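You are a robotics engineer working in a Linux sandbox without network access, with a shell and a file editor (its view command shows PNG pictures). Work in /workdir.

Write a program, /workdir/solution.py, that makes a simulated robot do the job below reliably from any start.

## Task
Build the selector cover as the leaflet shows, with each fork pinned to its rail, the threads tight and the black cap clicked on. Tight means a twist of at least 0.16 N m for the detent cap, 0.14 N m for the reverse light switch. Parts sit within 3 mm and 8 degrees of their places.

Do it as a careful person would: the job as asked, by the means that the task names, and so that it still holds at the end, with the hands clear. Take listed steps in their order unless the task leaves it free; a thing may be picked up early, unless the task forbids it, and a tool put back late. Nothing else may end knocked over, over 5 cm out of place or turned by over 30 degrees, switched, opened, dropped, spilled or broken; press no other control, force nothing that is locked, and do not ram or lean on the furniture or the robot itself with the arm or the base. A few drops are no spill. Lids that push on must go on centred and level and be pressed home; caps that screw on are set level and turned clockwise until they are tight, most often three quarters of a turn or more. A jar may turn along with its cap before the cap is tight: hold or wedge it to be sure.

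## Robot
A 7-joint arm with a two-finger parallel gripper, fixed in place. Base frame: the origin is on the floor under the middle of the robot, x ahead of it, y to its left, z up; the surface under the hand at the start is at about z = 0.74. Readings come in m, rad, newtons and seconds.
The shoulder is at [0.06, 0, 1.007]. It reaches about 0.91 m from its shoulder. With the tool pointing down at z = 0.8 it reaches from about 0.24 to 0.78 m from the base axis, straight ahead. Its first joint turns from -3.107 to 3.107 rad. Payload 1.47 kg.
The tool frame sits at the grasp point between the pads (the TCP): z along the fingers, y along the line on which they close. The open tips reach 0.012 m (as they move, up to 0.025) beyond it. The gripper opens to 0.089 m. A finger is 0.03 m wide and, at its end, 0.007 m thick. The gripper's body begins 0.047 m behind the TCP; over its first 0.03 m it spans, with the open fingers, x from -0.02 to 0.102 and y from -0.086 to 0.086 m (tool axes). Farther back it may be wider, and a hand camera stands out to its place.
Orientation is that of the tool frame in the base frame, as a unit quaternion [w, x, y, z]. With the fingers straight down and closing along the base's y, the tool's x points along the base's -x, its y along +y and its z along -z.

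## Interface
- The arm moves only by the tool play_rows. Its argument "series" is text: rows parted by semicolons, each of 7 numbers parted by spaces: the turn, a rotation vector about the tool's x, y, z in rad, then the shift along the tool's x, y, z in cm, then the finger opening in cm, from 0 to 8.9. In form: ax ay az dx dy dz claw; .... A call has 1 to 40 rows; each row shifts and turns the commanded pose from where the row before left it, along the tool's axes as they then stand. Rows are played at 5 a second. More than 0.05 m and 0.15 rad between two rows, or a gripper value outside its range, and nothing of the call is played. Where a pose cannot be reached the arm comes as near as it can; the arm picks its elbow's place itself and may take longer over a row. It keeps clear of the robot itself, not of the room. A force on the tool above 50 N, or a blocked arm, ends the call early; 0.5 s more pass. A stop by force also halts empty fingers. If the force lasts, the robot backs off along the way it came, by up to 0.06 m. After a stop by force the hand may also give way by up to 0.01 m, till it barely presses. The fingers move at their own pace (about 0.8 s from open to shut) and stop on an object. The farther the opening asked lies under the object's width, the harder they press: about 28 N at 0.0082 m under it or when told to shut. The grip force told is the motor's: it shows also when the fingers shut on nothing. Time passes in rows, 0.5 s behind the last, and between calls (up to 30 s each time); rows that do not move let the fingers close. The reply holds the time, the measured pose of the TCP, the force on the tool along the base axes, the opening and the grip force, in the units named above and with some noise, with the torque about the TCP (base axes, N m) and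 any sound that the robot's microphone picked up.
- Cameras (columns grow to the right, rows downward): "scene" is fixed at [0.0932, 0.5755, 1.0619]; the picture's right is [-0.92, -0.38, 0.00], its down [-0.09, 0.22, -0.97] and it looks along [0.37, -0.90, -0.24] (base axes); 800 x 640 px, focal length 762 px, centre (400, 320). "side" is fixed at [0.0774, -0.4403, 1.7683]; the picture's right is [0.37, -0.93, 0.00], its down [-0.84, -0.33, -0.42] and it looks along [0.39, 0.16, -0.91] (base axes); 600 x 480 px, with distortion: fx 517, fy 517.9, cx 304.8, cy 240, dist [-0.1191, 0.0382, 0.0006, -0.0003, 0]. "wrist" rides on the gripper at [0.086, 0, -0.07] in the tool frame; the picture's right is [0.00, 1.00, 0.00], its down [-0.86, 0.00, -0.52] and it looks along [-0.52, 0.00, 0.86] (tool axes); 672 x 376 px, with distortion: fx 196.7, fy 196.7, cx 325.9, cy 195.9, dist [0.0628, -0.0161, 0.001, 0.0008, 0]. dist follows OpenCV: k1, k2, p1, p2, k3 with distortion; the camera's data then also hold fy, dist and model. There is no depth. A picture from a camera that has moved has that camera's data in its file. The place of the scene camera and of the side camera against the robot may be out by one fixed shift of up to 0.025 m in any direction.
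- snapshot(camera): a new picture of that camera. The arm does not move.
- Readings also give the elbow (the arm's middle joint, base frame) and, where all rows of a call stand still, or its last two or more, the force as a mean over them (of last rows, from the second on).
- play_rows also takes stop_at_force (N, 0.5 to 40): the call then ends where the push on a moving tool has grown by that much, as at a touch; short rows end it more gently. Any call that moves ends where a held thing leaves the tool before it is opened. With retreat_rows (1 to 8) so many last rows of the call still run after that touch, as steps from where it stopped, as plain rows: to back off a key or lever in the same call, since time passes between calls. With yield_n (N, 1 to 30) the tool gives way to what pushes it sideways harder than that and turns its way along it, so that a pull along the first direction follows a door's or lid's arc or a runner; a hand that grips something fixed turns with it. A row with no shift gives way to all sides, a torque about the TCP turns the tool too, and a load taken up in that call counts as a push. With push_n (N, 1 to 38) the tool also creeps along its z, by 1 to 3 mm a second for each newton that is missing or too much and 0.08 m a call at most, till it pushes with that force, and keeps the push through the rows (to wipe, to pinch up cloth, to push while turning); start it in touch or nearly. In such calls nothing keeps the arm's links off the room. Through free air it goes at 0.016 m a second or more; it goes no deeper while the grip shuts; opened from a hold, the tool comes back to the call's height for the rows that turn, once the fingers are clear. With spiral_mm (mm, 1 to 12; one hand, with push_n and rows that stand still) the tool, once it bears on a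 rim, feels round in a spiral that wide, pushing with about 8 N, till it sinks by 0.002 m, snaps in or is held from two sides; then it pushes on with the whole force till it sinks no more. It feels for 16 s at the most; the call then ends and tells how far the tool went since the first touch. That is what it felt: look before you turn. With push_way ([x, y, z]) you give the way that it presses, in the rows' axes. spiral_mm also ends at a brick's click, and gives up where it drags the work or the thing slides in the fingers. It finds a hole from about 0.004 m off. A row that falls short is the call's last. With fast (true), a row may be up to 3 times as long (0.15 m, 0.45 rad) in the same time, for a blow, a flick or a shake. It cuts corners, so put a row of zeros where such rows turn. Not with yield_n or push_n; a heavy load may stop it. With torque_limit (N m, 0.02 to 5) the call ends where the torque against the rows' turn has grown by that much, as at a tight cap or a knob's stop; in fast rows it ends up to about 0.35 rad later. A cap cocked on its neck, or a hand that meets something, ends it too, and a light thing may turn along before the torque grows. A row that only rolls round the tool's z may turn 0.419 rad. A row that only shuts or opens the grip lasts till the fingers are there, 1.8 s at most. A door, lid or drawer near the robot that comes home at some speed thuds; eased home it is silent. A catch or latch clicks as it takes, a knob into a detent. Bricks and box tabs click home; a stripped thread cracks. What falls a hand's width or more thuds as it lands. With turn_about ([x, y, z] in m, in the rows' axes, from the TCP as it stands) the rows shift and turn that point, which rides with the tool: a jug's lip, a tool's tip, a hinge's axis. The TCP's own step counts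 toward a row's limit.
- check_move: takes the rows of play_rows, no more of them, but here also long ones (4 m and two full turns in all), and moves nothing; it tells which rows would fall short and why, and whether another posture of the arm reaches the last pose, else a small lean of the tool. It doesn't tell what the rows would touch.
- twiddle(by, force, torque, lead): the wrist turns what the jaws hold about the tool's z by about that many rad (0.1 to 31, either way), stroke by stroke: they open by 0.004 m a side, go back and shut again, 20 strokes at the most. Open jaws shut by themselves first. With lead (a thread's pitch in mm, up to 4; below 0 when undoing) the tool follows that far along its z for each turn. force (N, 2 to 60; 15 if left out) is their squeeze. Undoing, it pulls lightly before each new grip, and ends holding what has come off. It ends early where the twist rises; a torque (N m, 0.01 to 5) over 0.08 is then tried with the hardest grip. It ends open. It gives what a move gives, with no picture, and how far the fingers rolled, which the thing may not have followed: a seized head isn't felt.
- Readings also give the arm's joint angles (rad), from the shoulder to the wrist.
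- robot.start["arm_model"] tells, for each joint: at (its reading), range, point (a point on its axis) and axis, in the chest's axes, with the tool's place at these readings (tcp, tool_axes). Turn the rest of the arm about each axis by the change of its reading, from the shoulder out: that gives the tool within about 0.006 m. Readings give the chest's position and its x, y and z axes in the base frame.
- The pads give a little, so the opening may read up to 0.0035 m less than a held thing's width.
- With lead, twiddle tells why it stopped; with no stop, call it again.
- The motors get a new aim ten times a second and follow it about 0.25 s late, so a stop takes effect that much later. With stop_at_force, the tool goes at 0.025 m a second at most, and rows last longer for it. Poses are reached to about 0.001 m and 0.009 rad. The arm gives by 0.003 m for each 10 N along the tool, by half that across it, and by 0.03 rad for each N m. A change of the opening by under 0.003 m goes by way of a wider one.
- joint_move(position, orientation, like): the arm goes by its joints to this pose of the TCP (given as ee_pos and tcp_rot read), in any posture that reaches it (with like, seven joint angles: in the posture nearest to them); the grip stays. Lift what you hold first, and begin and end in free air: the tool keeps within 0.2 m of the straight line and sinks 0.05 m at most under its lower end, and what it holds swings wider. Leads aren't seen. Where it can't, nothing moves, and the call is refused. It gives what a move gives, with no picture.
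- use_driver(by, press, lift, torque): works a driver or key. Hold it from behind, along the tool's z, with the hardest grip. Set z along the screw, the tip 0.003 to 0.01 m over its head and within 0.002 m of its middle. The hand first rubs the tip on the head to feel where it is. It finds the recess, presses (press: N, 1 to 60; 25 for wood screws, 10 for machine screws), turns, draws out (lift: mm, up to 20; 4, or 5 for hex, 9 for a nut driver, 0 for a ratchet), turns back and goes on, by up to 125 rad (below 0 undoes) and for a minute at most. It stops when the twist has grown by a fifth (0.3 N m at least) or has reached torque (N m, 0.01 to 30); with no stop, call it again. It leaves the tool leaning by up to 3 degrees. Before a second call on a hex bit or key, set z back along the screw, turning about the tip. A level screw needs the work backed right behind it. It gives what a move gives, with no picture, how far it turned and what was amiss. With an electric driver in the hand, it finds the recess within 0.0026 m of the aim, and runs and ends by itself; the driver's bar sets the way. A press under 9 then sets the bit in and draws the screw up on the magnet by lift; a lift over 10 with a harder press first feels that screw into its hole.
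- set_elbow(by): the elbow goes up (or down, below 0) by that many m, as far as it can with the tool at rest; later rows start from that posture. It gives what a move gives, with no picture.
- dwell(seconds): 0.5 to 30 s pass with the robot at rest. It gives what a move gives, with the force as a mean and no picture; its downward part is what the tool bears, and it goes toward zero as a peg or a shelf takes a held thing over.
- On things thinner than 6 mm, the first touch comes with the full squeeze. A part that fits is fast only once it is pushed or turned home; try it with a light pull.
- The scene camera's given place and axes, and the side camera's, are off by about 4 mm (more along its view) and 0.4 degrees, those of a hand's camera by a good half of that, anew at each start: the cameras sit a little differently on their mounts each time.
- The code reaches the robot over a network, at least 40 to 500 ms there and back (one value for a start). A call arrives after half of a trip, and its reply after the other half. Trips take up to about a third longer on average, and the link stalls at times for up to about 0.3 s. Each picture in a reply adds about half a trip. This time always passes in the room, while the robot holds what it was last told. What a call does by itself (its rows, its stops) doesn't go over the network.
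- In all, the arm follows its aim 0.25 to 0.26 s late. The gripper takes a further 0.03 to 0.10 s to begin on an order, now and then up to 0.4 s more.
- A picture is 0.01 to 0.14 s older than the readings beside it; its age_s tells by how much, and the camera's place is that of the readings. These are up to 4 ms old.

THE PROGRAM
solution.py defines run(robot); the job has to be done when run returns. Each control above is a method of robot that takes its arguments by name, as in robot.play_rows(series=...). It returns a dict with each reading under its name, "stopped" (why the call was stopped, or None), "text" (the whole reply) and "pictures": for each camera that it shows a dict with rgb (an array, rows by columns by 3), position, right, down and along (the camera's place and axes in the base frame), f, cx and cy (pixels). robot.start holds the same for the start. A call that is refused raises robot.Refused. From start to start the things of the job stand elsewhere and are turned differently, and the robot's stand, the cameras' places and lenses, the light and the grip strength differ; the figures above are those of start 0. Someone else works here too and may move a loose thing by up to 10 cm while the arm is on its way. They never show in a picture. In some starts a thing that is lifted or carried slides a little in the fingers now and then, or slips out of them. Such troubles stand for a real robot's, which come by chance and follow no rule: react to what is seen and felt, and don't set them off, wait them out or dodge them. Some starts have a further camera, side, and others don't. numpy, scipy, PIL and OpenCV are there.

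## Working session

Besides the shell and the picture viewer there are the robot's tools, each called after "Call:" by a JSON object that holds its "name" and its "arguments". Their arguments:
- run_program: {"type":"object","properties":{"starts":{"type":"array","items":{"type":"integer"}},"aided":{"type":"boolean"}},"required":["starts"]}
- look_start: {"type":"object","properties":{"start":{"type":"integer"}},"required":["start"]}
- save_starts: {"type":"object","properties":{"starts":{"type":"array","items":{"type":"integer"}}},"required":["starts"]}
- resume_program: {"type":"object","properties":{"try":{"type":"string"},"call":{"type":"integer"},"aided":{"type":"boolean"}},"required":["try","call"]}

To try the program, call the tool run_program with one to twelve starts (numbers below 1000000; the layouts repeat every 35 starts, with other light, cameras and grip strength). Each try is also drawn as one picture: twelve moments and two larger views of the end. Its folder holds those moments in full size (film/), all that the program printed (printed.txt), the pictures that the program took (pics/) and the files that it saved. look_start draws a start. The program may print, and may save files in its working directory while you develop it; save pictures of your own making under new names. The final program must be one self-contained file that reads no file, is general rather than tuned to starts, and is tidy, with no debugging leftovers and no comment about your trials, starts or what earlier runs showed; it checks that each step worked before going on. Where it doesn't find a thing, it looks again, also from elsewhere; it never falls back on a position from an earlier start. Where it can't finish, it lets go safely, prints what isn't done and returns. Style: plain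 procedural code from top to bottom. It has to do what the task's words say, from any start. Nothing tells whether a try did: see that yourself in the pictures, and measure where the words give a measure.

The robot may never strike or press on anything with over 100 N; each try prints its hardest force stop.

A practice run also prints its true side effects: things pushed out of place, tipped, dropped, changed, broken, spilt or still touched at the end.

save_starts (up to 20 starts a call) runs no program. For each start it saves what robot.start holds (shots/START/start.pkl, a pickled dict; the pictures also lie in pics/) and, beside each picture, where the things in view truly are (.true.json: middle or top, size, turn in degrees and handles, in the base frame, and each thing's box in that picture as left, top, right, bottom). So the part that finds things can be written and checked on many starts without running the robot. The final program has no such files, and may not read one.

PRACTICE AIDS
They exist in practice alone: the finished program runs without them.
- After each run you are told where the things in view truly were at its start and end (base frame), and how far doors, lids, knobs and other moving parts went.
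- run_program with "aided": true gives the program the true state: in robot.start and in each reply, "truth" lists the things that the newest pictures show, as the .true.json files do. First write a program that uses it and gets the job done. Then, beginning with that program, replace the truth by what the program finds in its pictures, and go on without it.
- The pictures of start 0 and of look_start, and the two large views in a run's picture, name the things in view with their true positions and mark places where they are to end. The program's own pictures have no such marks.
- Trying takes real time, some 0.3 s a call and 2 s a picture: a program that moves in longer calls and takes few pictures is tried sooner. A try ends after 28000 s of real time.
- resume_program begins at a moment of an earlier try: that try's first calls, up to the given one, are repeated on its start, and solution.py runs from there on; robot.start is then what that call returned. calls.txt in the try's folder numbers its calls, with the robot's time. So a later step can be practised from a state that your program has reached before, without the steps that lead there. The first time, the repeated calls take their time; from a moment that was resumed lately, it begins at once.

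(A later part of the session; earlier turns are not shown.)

```bash
cd /workdir && cat src/h_looking.py src/g_moving.py
```

```text
# ---------------------------------------------------------------- looking

def look(cell):
    return view_of(cell.robot.snapshot(camera='wrist')['pictures']['wrist'], cell.reply['grip_width'], cell.mount)


def views_from(cell, chart, poses):
    views = []
    for T in poses:
        try:
            travel(cell, chart, T)
        except Setback:
            if cell.held:
                raise
        views.append(look(cell))
    return views


def screens(cell):
    """The things that may hide a part from the camera."""
    return cell.large + [part for part in cell.parts if part.placed]


def close_views(cell, point, count=3, least=0.12, spun=False):
    """Views of a point from nearby and from several sides; `spun` also has the camera turned between them."""
    cell.claw = cell.claw if cell.held else WIDE
    chart, azimuth = chart_of(cell, cell.parts), bearing(point - SHOULDER)
    rays = unit([(u, v, 1) for u, v in ((-0.6, -0.45), (0.6, -0.45), (0, -0.65), (-0.6, 0), (0.6, 0), (0, 0.1))]) @ CAMERA[:3, :3].T
    axes = np.array([turn((azimuth + spin) * Z) @ turn(-tilt * Y) @ DOWN for spin in np.arange(-5, 6) * 0.52 for tilt in (0, 0.25, 0.55)])
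    ways, eyes = (axes @ rays.T).transpose(0, 2, 1), axes @ CAMERA[:3, 3]
    distances = least + np.array([0, 0.02, 0.04, 0.07, 0.1, 0.14, 0.19])[:, None, None, None]
    poses = pose(point - distances * ways - eyes[:, None], axes[:, None]).reshape(len(distances), -1, 4, 4)
    clear = headroom(cell, chart, poses.reshape(-1, 4, 4)).reshape(len(distances), -1) < 0
    nearest, index = clear.argmax(0)[clear.any(0)], np.flatnonzero(clear.any(0))
    poses, ways, cost = poses[nearest, index], ways.reshape(-1, 3)[index], 12 * distances.ravel()[nearest]
    cost += np.where(arm_room(cell, chart, poses) > 0, 0, np.inf) + 3 * (ways[:, 2] > -0.7)
    for thing in cell.large:
        back = inverse(thing.pose)
        cost += [9 * hidden_by(thing.shape, apply(back, point[None]), apply(back @ T, CAMERA[:3, 3]))[0] for T in poses]
    spins, last, chosen = stance_of(poses)[:, 5], stance_of(cell.aim)[5], []
    while len(chosen) < count and np.isfinite(cost).any():
        k = np.argmin(cost + 0.3 * abs(spins - last))
        chosen.append(k)
        last = spins[k]
        cost += 3 * np.exp(-np.sum((ways - ways[k]) ** 2, 1) / 0.25) + spun * 4 * np.exp(-wrap(spins - last) ** 2)
    chosen.sort(key=lambda k: spins[k])
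    backward = chosen and 2 * stance_of(cell.aim)[5] > spins[chosen[0]] + spins[chosen[-1]]
    return views_from(cell, chart, poses[chosen[::-1] if backward else chosen])


def home_in(cell, views, thing, others=()):
    """Fits a flat-standing thing whose pose may be out by a centimetre."""
    tries = [thing_at(cell, thing.name, shifted(thing.pose, by)) for by in [0 * X, *0.007 * heading(np.arange(6) * np.pi / 3)]]
    supports = [fit(cell, views[:3], guess, spread(5, 0, 2, 0), others, reaches=(8, 6, 4, 3)) for guess in tries]
    thing.pose = tries[np.argmax(supports)].pose


def ring_views(cell, azimuths):
    """Views from over the height of the leaflet."""
    return views_from(cell, chart_of(cell, []), [pose_at([azimuth, 0.44, 1.09, 0, -0.55, 0]) for azimuth in azimuths])


def calibrate(cell, views):
    """Sets the cover's pose and the camera's seat on the hand right together, and notes how sharp the camera is."""
    tries, mount_play = [], np.diag(np.square([0.002, 0.002, 0.005, 0.005, 0.005, 0.005]))
    for offset in (0 * X, *np.diag([5, 5, 8]), *np.diag([-5, -5, -8])):
        cover, cell.mount = thing_at(cell, 'cover', cell.cover.pose), pose(offset * MM)
        for reaches in ((16, 12, 8, 6), (6, 4, 3, 2, 1.5, 1.5)):
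            support = fit(cell, views, cover, spread(5, 0, 2, 0), reaches=reaches, mount_play=mount_play)
        tries.append((support, cover.pose, cell.mount))
    support, cell.cover.pose, cell.mount = max(tries, key=lambda tried: tried[0])
    if support < 0.52:
        cell.mount = np.eye(4)
        raise Setback('the cover does not match its close views')
    cell.clarity = min(1, support / 0.72)


def find_fixtures(cell, phase):
    """Finds the cover, the leaflet, the boards and the bench, and sets the camera's seat on the hand right."""
    move(cell, line(cell.aim, shifted(cell.aim, max(0, 1.09 - cell.aim[2, 3]) * Z)))
    first, views, cell.large, cell.boards = stance_of(tool_of(cell.robot.start))[0] + phase, [], [], []
    for azimuth in first + np.array([0, -0.6, 0.6, 1.2, -1.2, -1.8, 1.8]):
        views += ring_views(cell, [wrap(azimuth)])
        cover = find_fixture(cell, views, tone_plan(cell, views), 'cover', 4)
        if cover:
            break
    else:
        raise Setback('the cover is not in sight')
    ring = bearing(cover.pose[:3, 3] - SHOULDER) + phase + np.linspace(-1.1, 1.1, 5)
    ring = [a for a in ring if min(abs(a - stance_of(view.tool)[0]) for view in views) > 0.2]
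    views += ring_views(cell, ring[::1 if azimuth < np.mean(ring) else -1])
    plan = tone_plan(cell, views)
    cover, leaflet, *boards = (find_fixture(cell, views, plan, name, count)
                               for name, count in (('cover', 4), ('leaflet', 4), ('left board', 8), ('right board', 8)))
    if not (cover and leaflet and all(boards)):
        raise Setback('the cover, the leaflet and the parts boards are not all in sight')
    cell.cover, cell.large, cell.boards, cover.lost = cover, [cover, leaflet], boards, False
    near = close_views(cell, apply(cover.pose, 0.04 * Z), 5, spun=True)
    calibrate(cell, near + views[-2:])
    for thing in [leaflet] + boards:
        fit(cell, nearest_views(cell, views + near, thing.pose[:3, 3], 5), thing, spread(3, 0, 1, 0))
    cell.bench = find_bench(cell, views)
    cell.places, cell.clutter = map_bench(cell, views)


def missing(cell):
    have = [part.name for part in cell.parts]
    return [name for name, count in COUNTS.items() for _ in range(count - have.count(name))]


def survey(cell, phase=0.0):
    """Sweeps the bench in arcs and finds the loose parts afresh."""
    chart, middle, poses = chart_of(cell, cell.parts), bearing(cell.cover.pose[:3, 3] - SHOULDER), []
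    spots = cell.places[::40][height_at(chart.wide, cell.places[::40]) < TABLE + 0.06]
    for arc, (radius, pitch) in enumerate(((0.35, 0), (0.46, 0.25), (0.6, 0.45), (0.74, 0.55))):
        azimuths = middle + (np.arange(-12, 13) + phase) * 0.17 / radius
        tools = pose_at([(azimuth, radius, TABLE, 0, -pitch, 0) for azimuth in azimuths if abs(azimuth - middle) < 1.45])
        tools[:, :2, 3] -= (tools[:, :3, :3] @ CAMERA[:3, 3])[:, :2]
        tools[:, 2, 3] += np.maximum(headroom(cell, chart, tools), 0.1)
        useful = np.sum(np.linalg.norm((tools[:, None, :3, 3] - spots)[..., :2], axis=2) < 0.12, 1) > 15
        poses += list(tools[useful & (tools[:, 2, 3] < TABLE + 0.2) & (arm_room(cell, chart, tools) > 0)][::(-1) ** arc])
    views = views_from(cell, chart, poses)
    cell.parts, cell.leads = [part for part in cell.parts if part.placed], []
    find_loose(cell, views, cell.places)


def find_loose(cell, views, places, fits=()):
    """Adds the missing parts that the views show on the places, and keeps what else stands out as leads."""
    found, patches = find_parts(cell, views, places, missing(cell), cell.large + cell.parts, fits)
    cell.parts += found
    cell.leads = [lead for lead in cell.leads if np.linalg.norm((places - lead.point)[:, :2], axis=1).min() > 0.005]
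    cell.leads += [Record(point=patch.places.mean(0), shows={paint: len(spots) for paint, spots in patch.spots.items()})
                   for patch in patches if len(patch.places) > 4]


def forget(cell, part):
    cell.parts = [other for other in cell.parts if other is not part]


def refresh(cell, views, point, radius):
    """Brings what is known of the loose parts around a point up to date."""
    doubtful = []
    for part in [part for part in cell.parts if not part.placed and np.linalg.norm((middle_of(part) - point)[:2]) < radius]:
        others = cell.large + [other for other in cell.parts if other is not part]
        if len(nearest_views(cell, views, middle_of(part), 2, others)) > 1:
            forget(cell, part)
            part = best_twin(cell, views, part, others, spread(2, 6))
            (cell.parts if part.merit > 0.5 else doubtful).append(part)
    places = cell.places[np.linalg.norm((cell.places - point)[:, :2], axis=1) < radius + 0.02]
    if missing(cell) and len(places):
        find_loose(cell, views, places, doubtful)


def on_cover(cell, part):
    return np.all(abs(apply(inverse(cell.cover.pose), middle_of(part))) < (0.115, 0.075, 1))


def loose(cell, name):
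    """The loose parts of a kind, in the order in which to take them."""
    parts = [part for part in cell.parts if part.name == name and not part.placed]
    return sorted(parts, key=lambda part: (not on_cover(cell, part), part.misses - part.merit))


def closely_seen(cell, name, point):
    """The loose part of this kind that close views show at or near a point, or None."""
    for least, radius in ((0.12, 0.07), (0.22, 0.14)):
        refresh(cell, close_views(cell, point, 3, least), point, radius)
        near = [(np.linalg.norm(middle_of(part) - point), k) for k, part in enumerate(loose(cell, name))]
        if near and min(near)[0] < radius:
            return loose(cell, name)[min(near)[1]] if least == 0.12 and min(near)[0] < 0.04 else None
    return None


def locate(cell, name):
    """A loose part of this kind, just seen from close by; looks further afield as long as there is none."""
    paint, followed, surveys = mark_of(cell, name)[0], [], 0
    for _ in range(20):
        leads = [lead for lead in cell.leads if lead.shows[paint] > 2 and all(np.linalg.norm(lead.point - point) > 0.04 for point in followed)]
        if loose(cell, name):
            part = closely_seen(cell, name, middle_of(loose(cell, name)[0]))
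            if part:
                return part
        elif leads and len(followed) < 3 + 2 * surveys:
            followed.append(max(leads, key=lambda lead: lead.shows[paint]).point)
            refresh(cell, close_views(cell, followed[-1] + 0.01 * Z, 4), followed[-1], 0.06)
        elif surveys < 2:
            followed, surveys = [], surveys + 1
            survey(cell, surveys * 0.4)
    raise Setback(f'no {name} is in sight')


def track_cover(cell, views):
    """Follows the cover, and the parts in it, if it has shifted; a setback if the views do not show it where they should."""
    cover = thing_at(cell, 'cover', cell.cover.pose)
    others = cell.parts + [cell.held] * bool(cell.held)
    if sum(in_sight(cell, view, apply(cover.pose, cover.shape.edges[::9, 0]), []).mean() for view in views) < 0.3:
        return
    if fit(cell, views, cover, spread(1.5, 0, 1, 0), others, reaches=(4, 3, 2, 1.5)) < 0.5:
        home_in(cell, views, cover, others)
        cell.cover.lost = fit(cell, views, cover, spread(3, 0, 2, 0), others, reaches=(4, 3, 2, 1.5)) < 0.42
        if cell.cover.lost:
            raise Setback('the cover is not where it was')
    move_cover(cell, cover.pose)
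    cell.cover.lost = False


def move_cover(cell, T):
    for part in cell.parts:
        if part.placed:
            part.pose = T @ inverse(cell.cover.pose) @ part.pose
    cell.cover.pose = T


def refind_cover(cell):
    """Finds the cover again after it has been moved."""
    views = close_views(cell, cell.cover.pose[:3, 3], 3, 0.3)
    cover = find_fixture(cell, views, tone_plan(cell, views), 'cover', 6)
    if cover:
        move_cover(cell, cover.pose)
    track_cover(cell, close_views(cell, apply(cell.cover.pose, 0.04 * Z), 3, 0.16))


# ---------------------------------------------------------------- moving clear of things

@cache
def hand_points(opening_mm):
    """Points over the fingers, over their links, and over the body with the camera."""
    pieces = hand_pieces(opening_mm * MM)
    shapes = shape_of(pieces[:4], 3.5), shape_of(pieces[4:6], 6), shape_of(pieces[6:], 9)
    return [np.vstack([shape.corners, shape.edges[:, 0], shape.skin[:, 0]]) for shape in shapes]


def chart_of(cell, parts, gripped=()):
    """Height maps of the fixtures and the parts, widened by 1, 3 and 8 mm; `bare` leaves out the gripped ones."""
    bare = widened(np.maximum(cell.clutter, heights_of(cell.boards + cell.large + parts)), 1)
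    fine = np.maximum(bare, widened(heights_of(gripped), 1)) if gripped else bare
    near = widened(fine, 2)
    return Record(bare=bare, fine=fine, near=near, wide=widened(widened(near, 2), 3))


def rise(heights, poses, points):
    """How far each pose has to rise for points that ride on it to clear a height map."""
    needs = np.zeros(len(poses))
    for first in range(0, len(poses), 200):
        chunk = np.float32(poses[first:first + 200])
        places = np.float32(points) @ chunk[:, :3, :3].transpose(0, 2, 1) + chunk[:, None, :3, 3]
        needs[first:first + 200] = (height_at(heights, places) - places[..., 2]).max(1)
    return needs


def arm_room(cell, chart, poses, joints=7):
    """The room that each pose leaves to the limits of the first joints; -1 where the arm cannot take it or would hit something."""
    _, places, room = postures(cell.model, poses)
    ends = places[:, 3], places[:, 5], places[:, 6], poses[:, :3, 3] - 0.12 * poses[:, :3, 2]
    middles = np.concatenate([np.linspace(a, b, count, axis=1) for a, b, count in zip(ends, ends[1:], (12, 5, 3))], 1)
    around = np.vstack([0.055 * heading(np.arange(8) * np.pi / 4) - 0.025 * Z, -0.055 * Z])
    points = middles[:, :, None] + around
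    return np.where((points[..., 2] > height_at(chart.wide, points)).all((1, 2)), room[:, :joints].min(1), -1)


def headroom(cell, chart, poses):
    """How far each pose has to rise for the hand and its load to travel, also over parts that are not known."""
    if not hasattr(chart, 'travel'):
        chart.travel = np.maximum(cv2.dilate(chart.wide, np.ones((13, 13))) + 10, 60)
    openings = {round(cell.reply['grip_width'] / MM), round(cell.claw / MM)}
    points = [group[::3] for opening in openings for group in hand_points(opening)]
    if cell.held:
        points.append(apply(cell.held.in_hand, cell.held.shape.edges[::5, 0]))
    return rise(chart.travel, poses, np.vstack(points))


def aloft(cell, chart, T):
    return shifted(T, max(0, headroom(cell, chart, T[None])[0]) * Z)


def route(cell, chart, goal):
    """Poses from the aim to a goal: in toward the robot if need be, around it and out again, each leg as low as is clear."""
    start = unwound(stance_of(aloft(cell, chart, cell.aim)), cell.reply['joint angles'][6])
    end = unwound(stance_of(goal), postures(cell.model, goal[None])[0][0, 6])
    ways = []
    for radius in (None, 0.68, 0.6, 0.48, 0.36):
        stops = np.array([start, end] if radius is None else [start, start, end, end])
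        stops[1:-1, 1] = np.minimum(stops[1:-1, 1], radius or 0)
        legs = [np.linspace(a, b, 2 + int(np.max(abs(b - a) * [32, 50, 50, 8, 8, 6]))) for a, b in zip(stops, stops[1:])]
        for leg in legs:
            leg[:, 2] += max(0, headroom(cell, chart, pose_at(leg)).max() - 0.002)
        room = arm_room(cell, chart, pose_at(np.vstack(legs)), 6)
        if room[np.argmax(room > -0.08):].min() > -0.08:
            corners = np.vstack([leg[[0, -1]] for leg in legs])
            lift = corners[:, 2].max() - stops[:, 2].max()
            ways.append((3 * lift + abs(np.diff(stops[:, 1])).sum(), corners))
            if lift < 0.04:
                break
    if not ways:
        raise Setback('there is no clear way for the arm')
    corners = min(ways, key=lambda way: way[0])[1]
    legs = [spaced(lambda f: pose_at(a + f * (b - a)), 0.045) for a, b in zip(corners, corners[1:]) if abs(b - a).max() > 1e-4]
    return line(cell.aim, pose_at(corners[0]), 0.03) + sum(legs, []) + line(pose_at(corners[-1]), goal, 0.03)


def travel(cell, chart, T):
    """Takes the tool to a pose, or as low over it as it can travel."""
    cell.target = T
    if not cell.in_step:
        move(cell, line(cell.aim, aloft(cell, chart, cell.aim), 0.02))
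    straighten(cell)
    move(cell, route(cell, chart, aloft(cell, chart, T)))
```

```bash
cd /workdir && cat src/i_planning.py src/f_arm.py
```

```text
# ---------------------------------------------------------------- choosing a grasp

# Where each part may be gripped: point, closing axis, width, axis of symmetry, like turns about it, cost.
GRIPS = {'pin': [((0, 0, 29.3), X, 12.6, Z, 24, 0)],
         'plunger': [((0, 0, 23), X, 11.8, Z, 24, 0), ((0, 0, 16), X, 11.8, Z, 24, 0.3)],
         'spring': [((0, 0, 8), X, 10.4, Z, 24, 0)],
         'cap': [((0, 0, 11), X, 28.6, Z, 24, 0.4), ((0, 0, 19), X, 28.6, Z, 24, 0.2), ((0, 0, 27), X, 28.2, Z, 24, 0)],
         'breather': [((0, 0, 8), X, 19.6, Z, 24, 0), ((0, 0, 2.5), X, 19.6, Z, 24, 1), ((0, 0, 12), X, 19.6, Z, 24, 1)],
         'interlock': [((0, 0, 27), X, 14, Z, 24, 0)],
         'switch': [((0, 0, 17), Y, 23.9, Z, 6, 0), ((0, 0, 28), X, 19.6, Z, 24, 0.5), ((0, 0, 17), X, 27.2, Z, 6, 2)],
         'fork': [((0, -6, 14), X, 24, Z, 1, 0), ((0, 0, 14), Y, 38, Z, 1, 0.5)],
         'rail': [((0, y, 0), X, 12, Y, 24, (y - 18) / 40) for y in (18, 34, 52, 72)] + [((0, -15, 0), X, 19.6, Y, 1, 3)]}
# Grips that only serve to fetch a part out of a tight place: heights on its axis with the widths there, and its length.
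ODD_GRIPS = {'pin': ([(13, 4.6)], None), 'plunger': ([(9, 11.8), (34, 5.8)], None), 'spring': ([(15.6, 10.4), (0.4, 10.4)], 16),
             'cap': ([(3, 28.6), (35, 28)], 38), 'breather': ([], 14.5), 'switch': ([(5, 11)], None),
             'interlock': ([(15, 14), (39, 14), (5, 10), (49, 10)], 54)}
PLAY = 0.010


def grip_of(shape, point, closing, width, axis, turns, cost):
    """A grip as tool poses in the part's frame: by lean about the closing axis and by spot on the pad."""
    point, width, skin = np.array(point) * MM, width * MM, shape.skin[::2, 0]
    side, depth = np.array([(u, d) for u in (0, -5, 5, -9, 9, -12, 12) for d in (5, 2, 3.5, 7, 10)]).T
    ahead = X if closing[2] else -Z
    leans = turn(np.outer(np.arange(24) * 15 * DEG, closing)) @ axes_from(ahead, np.cross(closing, ahead))
    if turns == 1 or closing @ axis:
        leans = np.concatenate([leans, leans @ turn(np.pi * Z)])
    spots = np.outer(side * MM, X) + np.outer(tip_reach(width) - depth * MM, Z)
    holds = pose(point - (leans @ spots.T).transpose(0, 2, 1), leans[:, None])
    proud = skin[abs((skin - point) @ closing) > width / 2 + 0.0008]
    x, _, z = np.moveaxis((proud - holds[:, :, None, :3, 3]) @ holds[..., :3, :3], -1, 0)
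    fouls = ((abs(x) < 0.016) & (z < tip_reach(width) + 0.0005)).any(-1)
    costs = cost + 0.8 * (side / 12) ** 2 + np.interp(depth, (2, 3.5, 5, 7), (2, 0.5, 0.15, 0)) + np.where(fouls, np.inf, 0)
    return Record(holds=holds, costs=costs, width=width, axis=axis, turns=turns, closing=closing)


def odd_grips(part):
    across, length = ODD_GRIPS.get(part.name, ([], None))
    grips = [grip_of(part.shape, (0, 0, height), X, width, Z, 24, 0) for height, width in across]
    return grips + [grip_of(part.shape, (0, 0, length / 2), Z, length, Z, 24, 0) for length in [length] if length]


def pose_costs(cell, chart, tools, width, slack=0.0):
    """Costs of tool poses (in rows of one orientation) for gripping a width, and how far each has to stay short, up to `slack`."""
    lean, skew = np.arccos(np.clip(-tools[:, 0, 2, 2], -1, 1)), np.arcsin(np.clip(abs(tools[:, 0, 2, 1]), 0, 1))
    costs, lifts = np.full(tools.shape[:2], np.inf), np.zeros(tools.shape[:2])
    rows = np.flatnonzero((lean < 70 * DEG) & (skew < 33 * DEG))
    if len(rows):
        room = arm_room(cell, chart, np.vstack([tools[rows, 0], shifted(tools[rows, 0], 0.06 * Z)])).reshape(2, -1).min(0)
        cost = (lean[rows] / 0.8) ** 2 + (skew[rows] / 0.25) ** 2 + np.interp(room, (-0.04, 0.1, 0.4), (2, 0.5, 0))
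        for failed in cell.shunned:
            cost += 6 * np.exp(-np.sum(((tools[rows, 0] - failed) / [0.4, 0.4, 0.4, 0.04]) ** 2, (1, 2)))
        costs[rows] = np.where(room > -0.04, cost, np.inf)[:, None]
    (fingers, links, body), shut = hand_points(round((width + PLAY * bool(width)) / MM)), hand_points(round(width / MM))[0]
    for points, heights, gap in ((fingers[:48], chart.fine, 1), (body, chart.wide, 4), (links, chart.near, 2),
                                 (fingers, chart.fine, 1), (shut, chart.bare, 0.9)):
        left = np.isfinite(costs)
        lifts[left] = np.maximum(lifts[left], rise(heights, tools[left], points) + gap * MM)
        costs[lifts > slack] = np.inf
    left = np.isfinite(costs)
    for points, heights in ((fingers[::2], chart.near), (links[::2], chart.wide)):
        costs[left] += rise(heights, tools[left], points) > lifts[left]
    return costs + 250 * lifts, lifts


def turn_costs(cell, charts, poses, grip, turns, slack=0.0):
    """Costs of holding a part through its poses, for each like turn of the grip; also those holds and their lifts."""
    R = poses[0][:3, :3]
    across = np.cross(grip.axis, grip.closing)
    level = np.arctan2(-(R @ grip.closing)[2], (R @ across)[2]) if turns == 24 else 0
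    holds = pose(0 * X, turn(np.outer(level + np.arange(turns) * 2 * np.pi / turns, grip.axis)))[:, None, None] @ grip.holds
    rated = [pose_costs(cell, chart, (T @ holds).reshape(-1, *holds.shape[2:]), grip.width, slack) for chart, T in zip(charts, poses)]
    costs, lifts = np.mean(rated, 0).reshape(2, *holds.shape[:3])
    return costs, holds, lifts


def charts_with(cell, part, poses):
    others = [other for other in cell.parts if other is not part]
    return [chart_of(cell, others, [thing_at(cell, part.name, T)]) for T in poses]


def station(cell, part, poses, slack=0.0, grips=None):
    """For each way to grip a part: the cost of the best like turn that holds it through the poses."""
    charts, fields = charts_with(cell, part, poses), []
    for grip in grips or cell.grips[part.name]:
        turns = grip.turns if poses[0] is part.pose or grip.turns == 1 else 24
        costs, holds, lifts = (a.reshape(turns, -1, *a.shape[3:]) for a in turn_costs(cell, charts, poses, grip, turns, slack))
        best = costs.argmin(0), np.arange(costs.shape[1])
        fields.append((costs[best] + grip.costs.ravel() / 2, np.float32(holds[best]), lifts[best], np.full(costs.shape[1], grip.width)))
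    costs, holds, lifts, widths = map(np.concatenate, zip(*fields))
    return Record(poses=poses, costs=costs, holds=holds, lifts=lifts, widths=widths, slack=slack)


def transfer(start, end):
    """The best grasp that serves at two stations."""
    k = np.argmin(start.costs + end.costs)
    hold, end_hold = (pose(T[:3, 3], Rotation.from_matrix(T[:3, :3]).as_matrix()) for T in (start.holds[k], end.holds[k]))
    return Record(cost=start.costs[k] + end.costs[k], hold=hold, width=start.widths[k], end=end,
                  goal=end.poses[0] @ end_hold @ inverse(hold), lift=end.lifts[k])


def in_corridor(cell, points):
    """Which points lie where a rail and the fingers that hold it have to pass."""
    x, y, _ = np.moveaxis(apply(inverse(cell.cover.pose), points), -1, 0)
    return (abs(x) < 0.075) & (y > -0.24) & (y < 0) & (sum(part.placed and part.name == 'rail' for part in cell.parts) < 2)


def clear_spots(cell, part):
    """The three clearest spots within easy reach, and a map in cells of 5 mm of the room around each point."""
    points = grid(5)
    unknown = [thing_at(cell, 'cap', pose(lead.point)) for lead in cell.leads]
    chart = chart_of(cell, [other for other in cell.parts if other is not part] + unknown)
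    heights, (along, depth, _) = height_at(chart.near, points), np.moveaxis(apply(inverse(cell.bench), points), -1, 0)
    free = (abs(along) < 0.5) & (depth > 0.02) & (depth < 0.45) & ~in_corridor(cell, points)
    clearance = 0.005 * sum(cv2.distanceTransform(np.uint8(free & (abs(heights - level) < MM)), cv2.DIST_L2, 5) for level in (TABLE, TABLE + 0.01))
    merit = np.minimum(clearance, 0.05) - 0.15 * np.maximum(abs(np.linalg.norm((points - SHOULDER)[..., :2], axis=-1) - 0.48), 0.08)
    spots = []
    for _ in range(3):
        k = np.unravel_index(merit.argmax(), merit.shape)
        spots.append(points[k] + (heights[k] - TABLE) * Z)
        merit[np.linalg.norm(points - spots[-1], axis=-1) < 0.12] = -1
    return spots, clearance


def spare_poses(cell, part):
    """Poses in which a part can be set down for a while: on the clearest spots, and in the boards' sockets."""
    stands = [] if part.name in ('pin', 'plunger', 'rail', 'interlock') else [np.eye(3)]
    lies = [] if 'fork' in part.name else [turn((-1 if part.name == 'rail' else 90) * DEG * X)]
    poses, (spots, clearance) = [], clear_spots(cell, part)
    for spot in spots:
        for rest in stands + lies:
            for yaw in np.arange(0, 360, 360 if rest[2, 2] == 1 and 'fork' not in part.name else 60) * DEG:
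                R = turn((bearing(spot - SHOULDER) + np.pi / 2 + yaw) * Z) @ rest
                T = pose(spot - (R @ part.shape.middle) * [1, 1, 0] - (part.shape.corners @ R[2]).min() * Z, R)
                if sample(clearance, (apply(T, part.shape.edges[::9, 0]) - CORNER)[:, :2] / 0.005 - 0.5).min() > 0.008:
                    poses.append(T)
    for board, s in zip(cell.boards, (1, -1)):
        if part.name in ('pin', 'plunger') and len(cell.shunned) < 4:
            T = board.pose @ pose(np.array([s * (85 if part.name == 'pin' else 25), -15, 10]) * MM)
            crowded = any(depth_in(other.shape, apply(inverse(other.pose) @ T, 0.015 * Z[None])).max() > -0.015
                          for other in cell.parts if other is not part)
            if not crowded and not in_corridor(cell, T[:3, 3]):
                poses.append(T)
    return poses


def in_socket(part, T):
    return part.name in ('pin', 'plunger') and T[2, 2] > 0.9


def spare_stations(cell, part, grips=None):
    return [station(cell, part, [T], 0.005 if in_socket(part, T) else 0.003, grips) for T in spare_poses(cell, part)]


def next_move(cell, part, goals):
    """The first move of the cheapest way to one of the goal stations, by way of spare places if need be."""
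    start = station(cell, part, [part.pose])
    moves = [transfer(start, goal) for goal in goals]
    for move in moves:
        move.cost += 6 * ('fork' in part.name and part.pose[2, 2] < np.cos(6 * DEG))
    if 5 < min(move.cost for move in moves) and np.isfinite(start.costs).any():
        spares = spare_stations(cell, part)
        onward = np.array([3 + min(np.min(spare.costs + goal.costs) for goal in goals) for spare in spares])
        links = np.array([[3 + np.min(one.costs + other.costs) for other in spares] for one in spares])
        for spare, rest, row in zip(spares, onward, links):
            moves.append(transfer(start, spare))
            moves[-1].cost += min(rest, np.min(row + onward))
    return min(moves, key=lambda move: move.cost)


def way_out(cell, part):
    """A move to a spare place by any grip at all, or None."""
    for grips in [cell.grips[part.name]] + [[grip] for grip in odd_grips(part)]:
        start = station(cell, part, [part.pose], grips=grips)
        if np.isfinite(start.costs).any():
            moves = [transfer(start, spare) for spare in spare_stations(cell, part, grips)]
            if any(np.isfinite(move.cost) for move in moves):
                return min(moves, key=lambda move: move.cost)
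    return None


def shove_of(cell, part):
    """Where the shut fingers can start to push a part toward easier reach and more room, and their shift from there."""
    chart, bare = charts_with(cell, part, [part.pose])[0], chart_of(cell, [other for other in cell.parts if other is not part])
    middle, clearance, options = middle_of(part), clear_spots(cell, part)[1], []
    tools = pose_at([(bearing(middle - SHOULDER), 0, 0, 0, -lean * DEG, spin * DEG) for lean in range(0, 61, 10) for spin in (0, 90, 180, 270)])
    tools[:, :2, 3] = (middle - tip_reach(0) * tools[:, :3, 2])[:, :2]
    tools[:, 2, 3] = apply(part.pose, part.shape.corners)[:, 2].min() + 0.003 - (tools[:, 2, :3] @ hand_points(0)[0].T).min(1)
    core, backs = part.shape.skin[::3, 0] - 0.002 * part.shape.skin[::3, 1], np.arange(0.012, 0.06, 0.005)
    for way in heading(np.arange(0, 360, 15) * DEG):
        path, end = np.outer(np.linspace(-0.01, 0.05, 7), way), middle + 0.06 * way
        if apply(inverse(cell.bench), end)[1] > 0.06 and rise(bare.fine, shifted(part.pose, path[2:]), core).max() < 0.001:
            starts = shifted(tools[:, None], -np.outer(backs, way)).reshape(-1, 1, 4, 4)
            costs = pose_costs(cell, chart, starts, 0)[0].reshape(len(tools), -1) + 40 * backs
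            costs += pose_costs(cell, bare, shifted(tools[:, None], path[:-1]), 0)[0].mean(1, keepdims=True)
            room = sample(clearance, (end - CORNER)[None, :2] / 0.005 - 0.5)[0]
            cost = costs.min() + 150 * max(abs(np.linalg.norm((end - SHOULDER)[:2]) - 0.48), 0.2) - 80 * min(room, 0.04)
            options.append((cost, starts[costs.argmin(), 0], (backs[costs.argmin() % len(backs)] + 0.04) * way))
    if not any(np.isfinite(cost) for cost, _, _ in options):
        raise Setback(f'there is no way to grip the {part.name}')
    return min(options, key=lambda option: option[0])[1:]


# ---------------------------------------------------------------- the arm

SHOULDER = np.array([0.06, 0, 1.007])
DOWN = np.diag([1.0, -1, -1])
WIDE = 0.089


def tool_of(reply):
    w, x, y, z = reply['tcp_rot']
    return pose(reply['ee_pos'], Rotation.from_quat([x, y, z, w]).as_matrix())


def stance_of(T):
    """A tool pose as the arm sees it: azimuth, radius, height, lean (two numbers) and spin."""
    offset = T[..., :3, 3] - SHOULDER
    azimuth = bearing(offset)
    R = turn(-azimuth[..., None] * Z) @ T[..., :3, :3]
    hinge = np.cross(-Z, R[..., 2])
    lean = unit(hinge) * np.arctan2(np.linalg.norm(hinge, axis=-1), -R[..., 2, 2])[..., None]
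    spin = bearing((turn(-lean) @ R)[..., 0])
    return np.stack([azimuth, np.hypot(offset[..., 0], offset[..., 1]), T[..., 2, 3], lean[..., 0], lean[..., 1], spin], -1)


def pose_at(stance):
    azimuth, radius, height, side, pitch, spin = np.moveaxis(np.asarray(stance, float), -1, 0)[..., None]
    place = SHOULDER * [1, 1, 0] + radius * heading(azimuth[..., 0]) + height * Z
    return pose(place, turn(azimuth * Z) @ turn(side * X + pitch * Y) @ turn(spin * Z) @ DOWN)


def chain(model, joints):
    """Tool poses, joint places and joint axes for rows of joint angles."""
    T = pose(np.tile(SHOULDER * Z, (len(joints), 1)))
    places, axes = [], []
    for angles, at, point, axis in zip(joints.T, model['at'], np.array(model['point']), unit(model['axis'])):
        places.append(T[:, :3, :3] @ point + T[:, :3, 3])
        axes.append(T[:, :3, :3] @ axis)
        R = turn((angles - at)[:, None] * axis)
        T = T @ pose(point - R @ point, R)
    tool = pose(model['tcp'], axes_from(model['tool_axes'][2], np.array(model['tool_axes'][0])))
    return T @ tool, np.stack(places, 1), np.stack(axes, 1)


def postures(model, targets):
    """Elbow-up joint angles for tool poses, the joints' places, and each joint's room to its limits, a straight arm or a flipped wrist."""
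    stance = stance_of(targets)
    joints = np.tile([0, 0.3, 0, 1.7, 0, 1.0, 0], (len(targets), 1))
    joints[:, 0], joints[:, 6] = stance[:, 0], -stance[:, 5]
    for _ in range(14):
        tools, places, axes = chain(model, joints)
        miss = np.hstack([targets[:, :3, 3] - tools[:, :3, 3],
                          0.25 * turn_of(targets[:, :3, :3] @ tools[:, :3, :3].transpose(0, 2, 1))])
        J = np.concatenate([np.cross(axes, tools[:, None, :3, 3] - places), 0.25 * axes], 2)
        step = (J @ np.linalg.solve(J.transpose(0, 2, 1) @ J + 1e-5 * np.eye(6), miss[..., None]))[..., 0]
        joints += step / np.maximum(1, abs(step).max(1, keepdims=True) / 0.25)
    joints[:, 6] = wrap(joints[:, 6])
    low, high = np.array(model['range']).T
    low[3], low[4], high[4] = 0.45, -1.7, 1.7
    room = np.minimum(joints - low, high - joints) - 0.1
    return joints, places, np.where(np.linalg.norm(miss, axis=1, keepdims=True) < 0.001, room, -1)


def unwound(stance, last_joint):
    """The stance with its spin counted the way that the arm's last joint gets there."""
    return stance + np.eye(6)[5] * 2 * np.pi * np.round((-last_joint - stance[5]) / (2 * np.pi))


def spaced(pose_of, step, twist=0.14):
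    """Poses along a path (a function of 0 to 1) that are close enough to be rows."""
    count = 1
    while True:
        poses = [pose_of(f) for f in np.linspace(0, 1, count + 1)]
        excess = (np.array([gap_between(a, b) for a, b in zip(poses, poses[1:])]) / [step, twist]).max()
        if excess <= 1:
            return poses[1:]
        count = max(count + 1, int(count * excess))


def line(A, B, step=0.02):
    swing = turn_of(B[:3, :3] @ A[:3, :3].T)
    return spaced(lambda f: pose(A[:3, 3] + f * (B[:3, 3] - A[:3, 3]), turn(f * swing) @ A[:3, :3]), step)


def rows_of(start, poses, opening):
    steps = [inverse(a) @ b for a, b in zip([start] + poses, poses)]
    return '; '.join(' '.join('%.6f' % v for v in (*turn_of(D[:3, :3]), *D[:3, 3] * 100, opening * 100)) for D in steps)


def note(cell, reply, aim=None):
    """Keeps a reply; without an aim, the tool's measured pose is the one that rows go on from."""
    cell.reply, cell.tool = reply, tool_of(reply)
    cell.aim, cell.in_step = (cell.tool, False) if aim is None else (aim, cell.in_step)
    cell.clicks += any(word in line for line in reply['text'].splitlines() if 'heard' in line for word in ('snap', 'click'))
    if cell.held and 'left the tool' in reply['text']:
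        raise Setback(f'the {cell.held.name} slipped out of the fingers')


def play(cell, poses, **options):
    """Plays tool poses; returns why they were cut short, or None."""
    for first in range(0, len(poses), 40):
        batch = poses[first:first + 40]
        reply = cell.robot.play_rows(series=rows_of(cell.aim, batch, cell.claw), **options)
        stop = reply['stopped'] or ('out of reach' if 'out of reach' in reply['text'] else None)
        note(cell, reply, None if stop or 'push_n' in options or 'yield_n' in options else batch[-1])
        if stop:
            return stop
    return None


def move(cell, poses, **options):
    stop = play(cell, poses, **options)
    if stop:
        raise Setback(f'a move was cut short: {stop}')


def set_claw(cell, opening):
    cell.claw = float(np.clip(opening, 0, WIDE))
    play(cell, [cell.aim] * 2)


def straighten(cell):
    """In free air, after a touch or a drift of the elbow: gives the arm a known aim and, bit by bit, its usual posture."""
    aim, joints = cell.tool, np.array(cell.reply['joint angles'])
    usual = postures(cell.model, aim[None])[0][0]
    usual[6] += 2 * np.pi * round((joints[6] - usual[6]) / (2 * np.pi))
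    drift = abs(usual - joints).max()
    if cell.in_step and drift < 0.35:
        return
    for like in np.linspace(joints, usual, 2 + int(drift / 0.25))[1:]:
        try:
            reply = cell.robot.joint_move(position=aim[:3, 3].tolist(), like=like.tolist(),
                                          orientation=np.roll(Rotation.from_matrix(aim[:3, :3]).as_quat(), 1).tolist())
        except cell.robot.Refused:
            return
        cell.in_step = True
        note(cell, reply, None if reply['stopped'] else aim)
        if reply['stopped']:
            raise Setback(f'a move was cut short: {reply["stopped"]}')


def settle(cell, T):
    """Takes up what is left between the tool and a pose that it was sent to."""
    for _ in range(3):
        miss, swing = T[:3, 3] - cell.tool[:3, 3], turn_of(T[:3, :3] @ cell.tool[:3, :3].T)
        if np.linalg.norm(miss * [1, 1, 0.5]) < 0.0005 and np.linalg.norm(swing) < 0.3 * DEG:
            return
        move(cell, line(cell.aim, nudged(cell.aim, 0.8 * np.concatenate([miss, swing]), cell.aim[:3, 3])))
```

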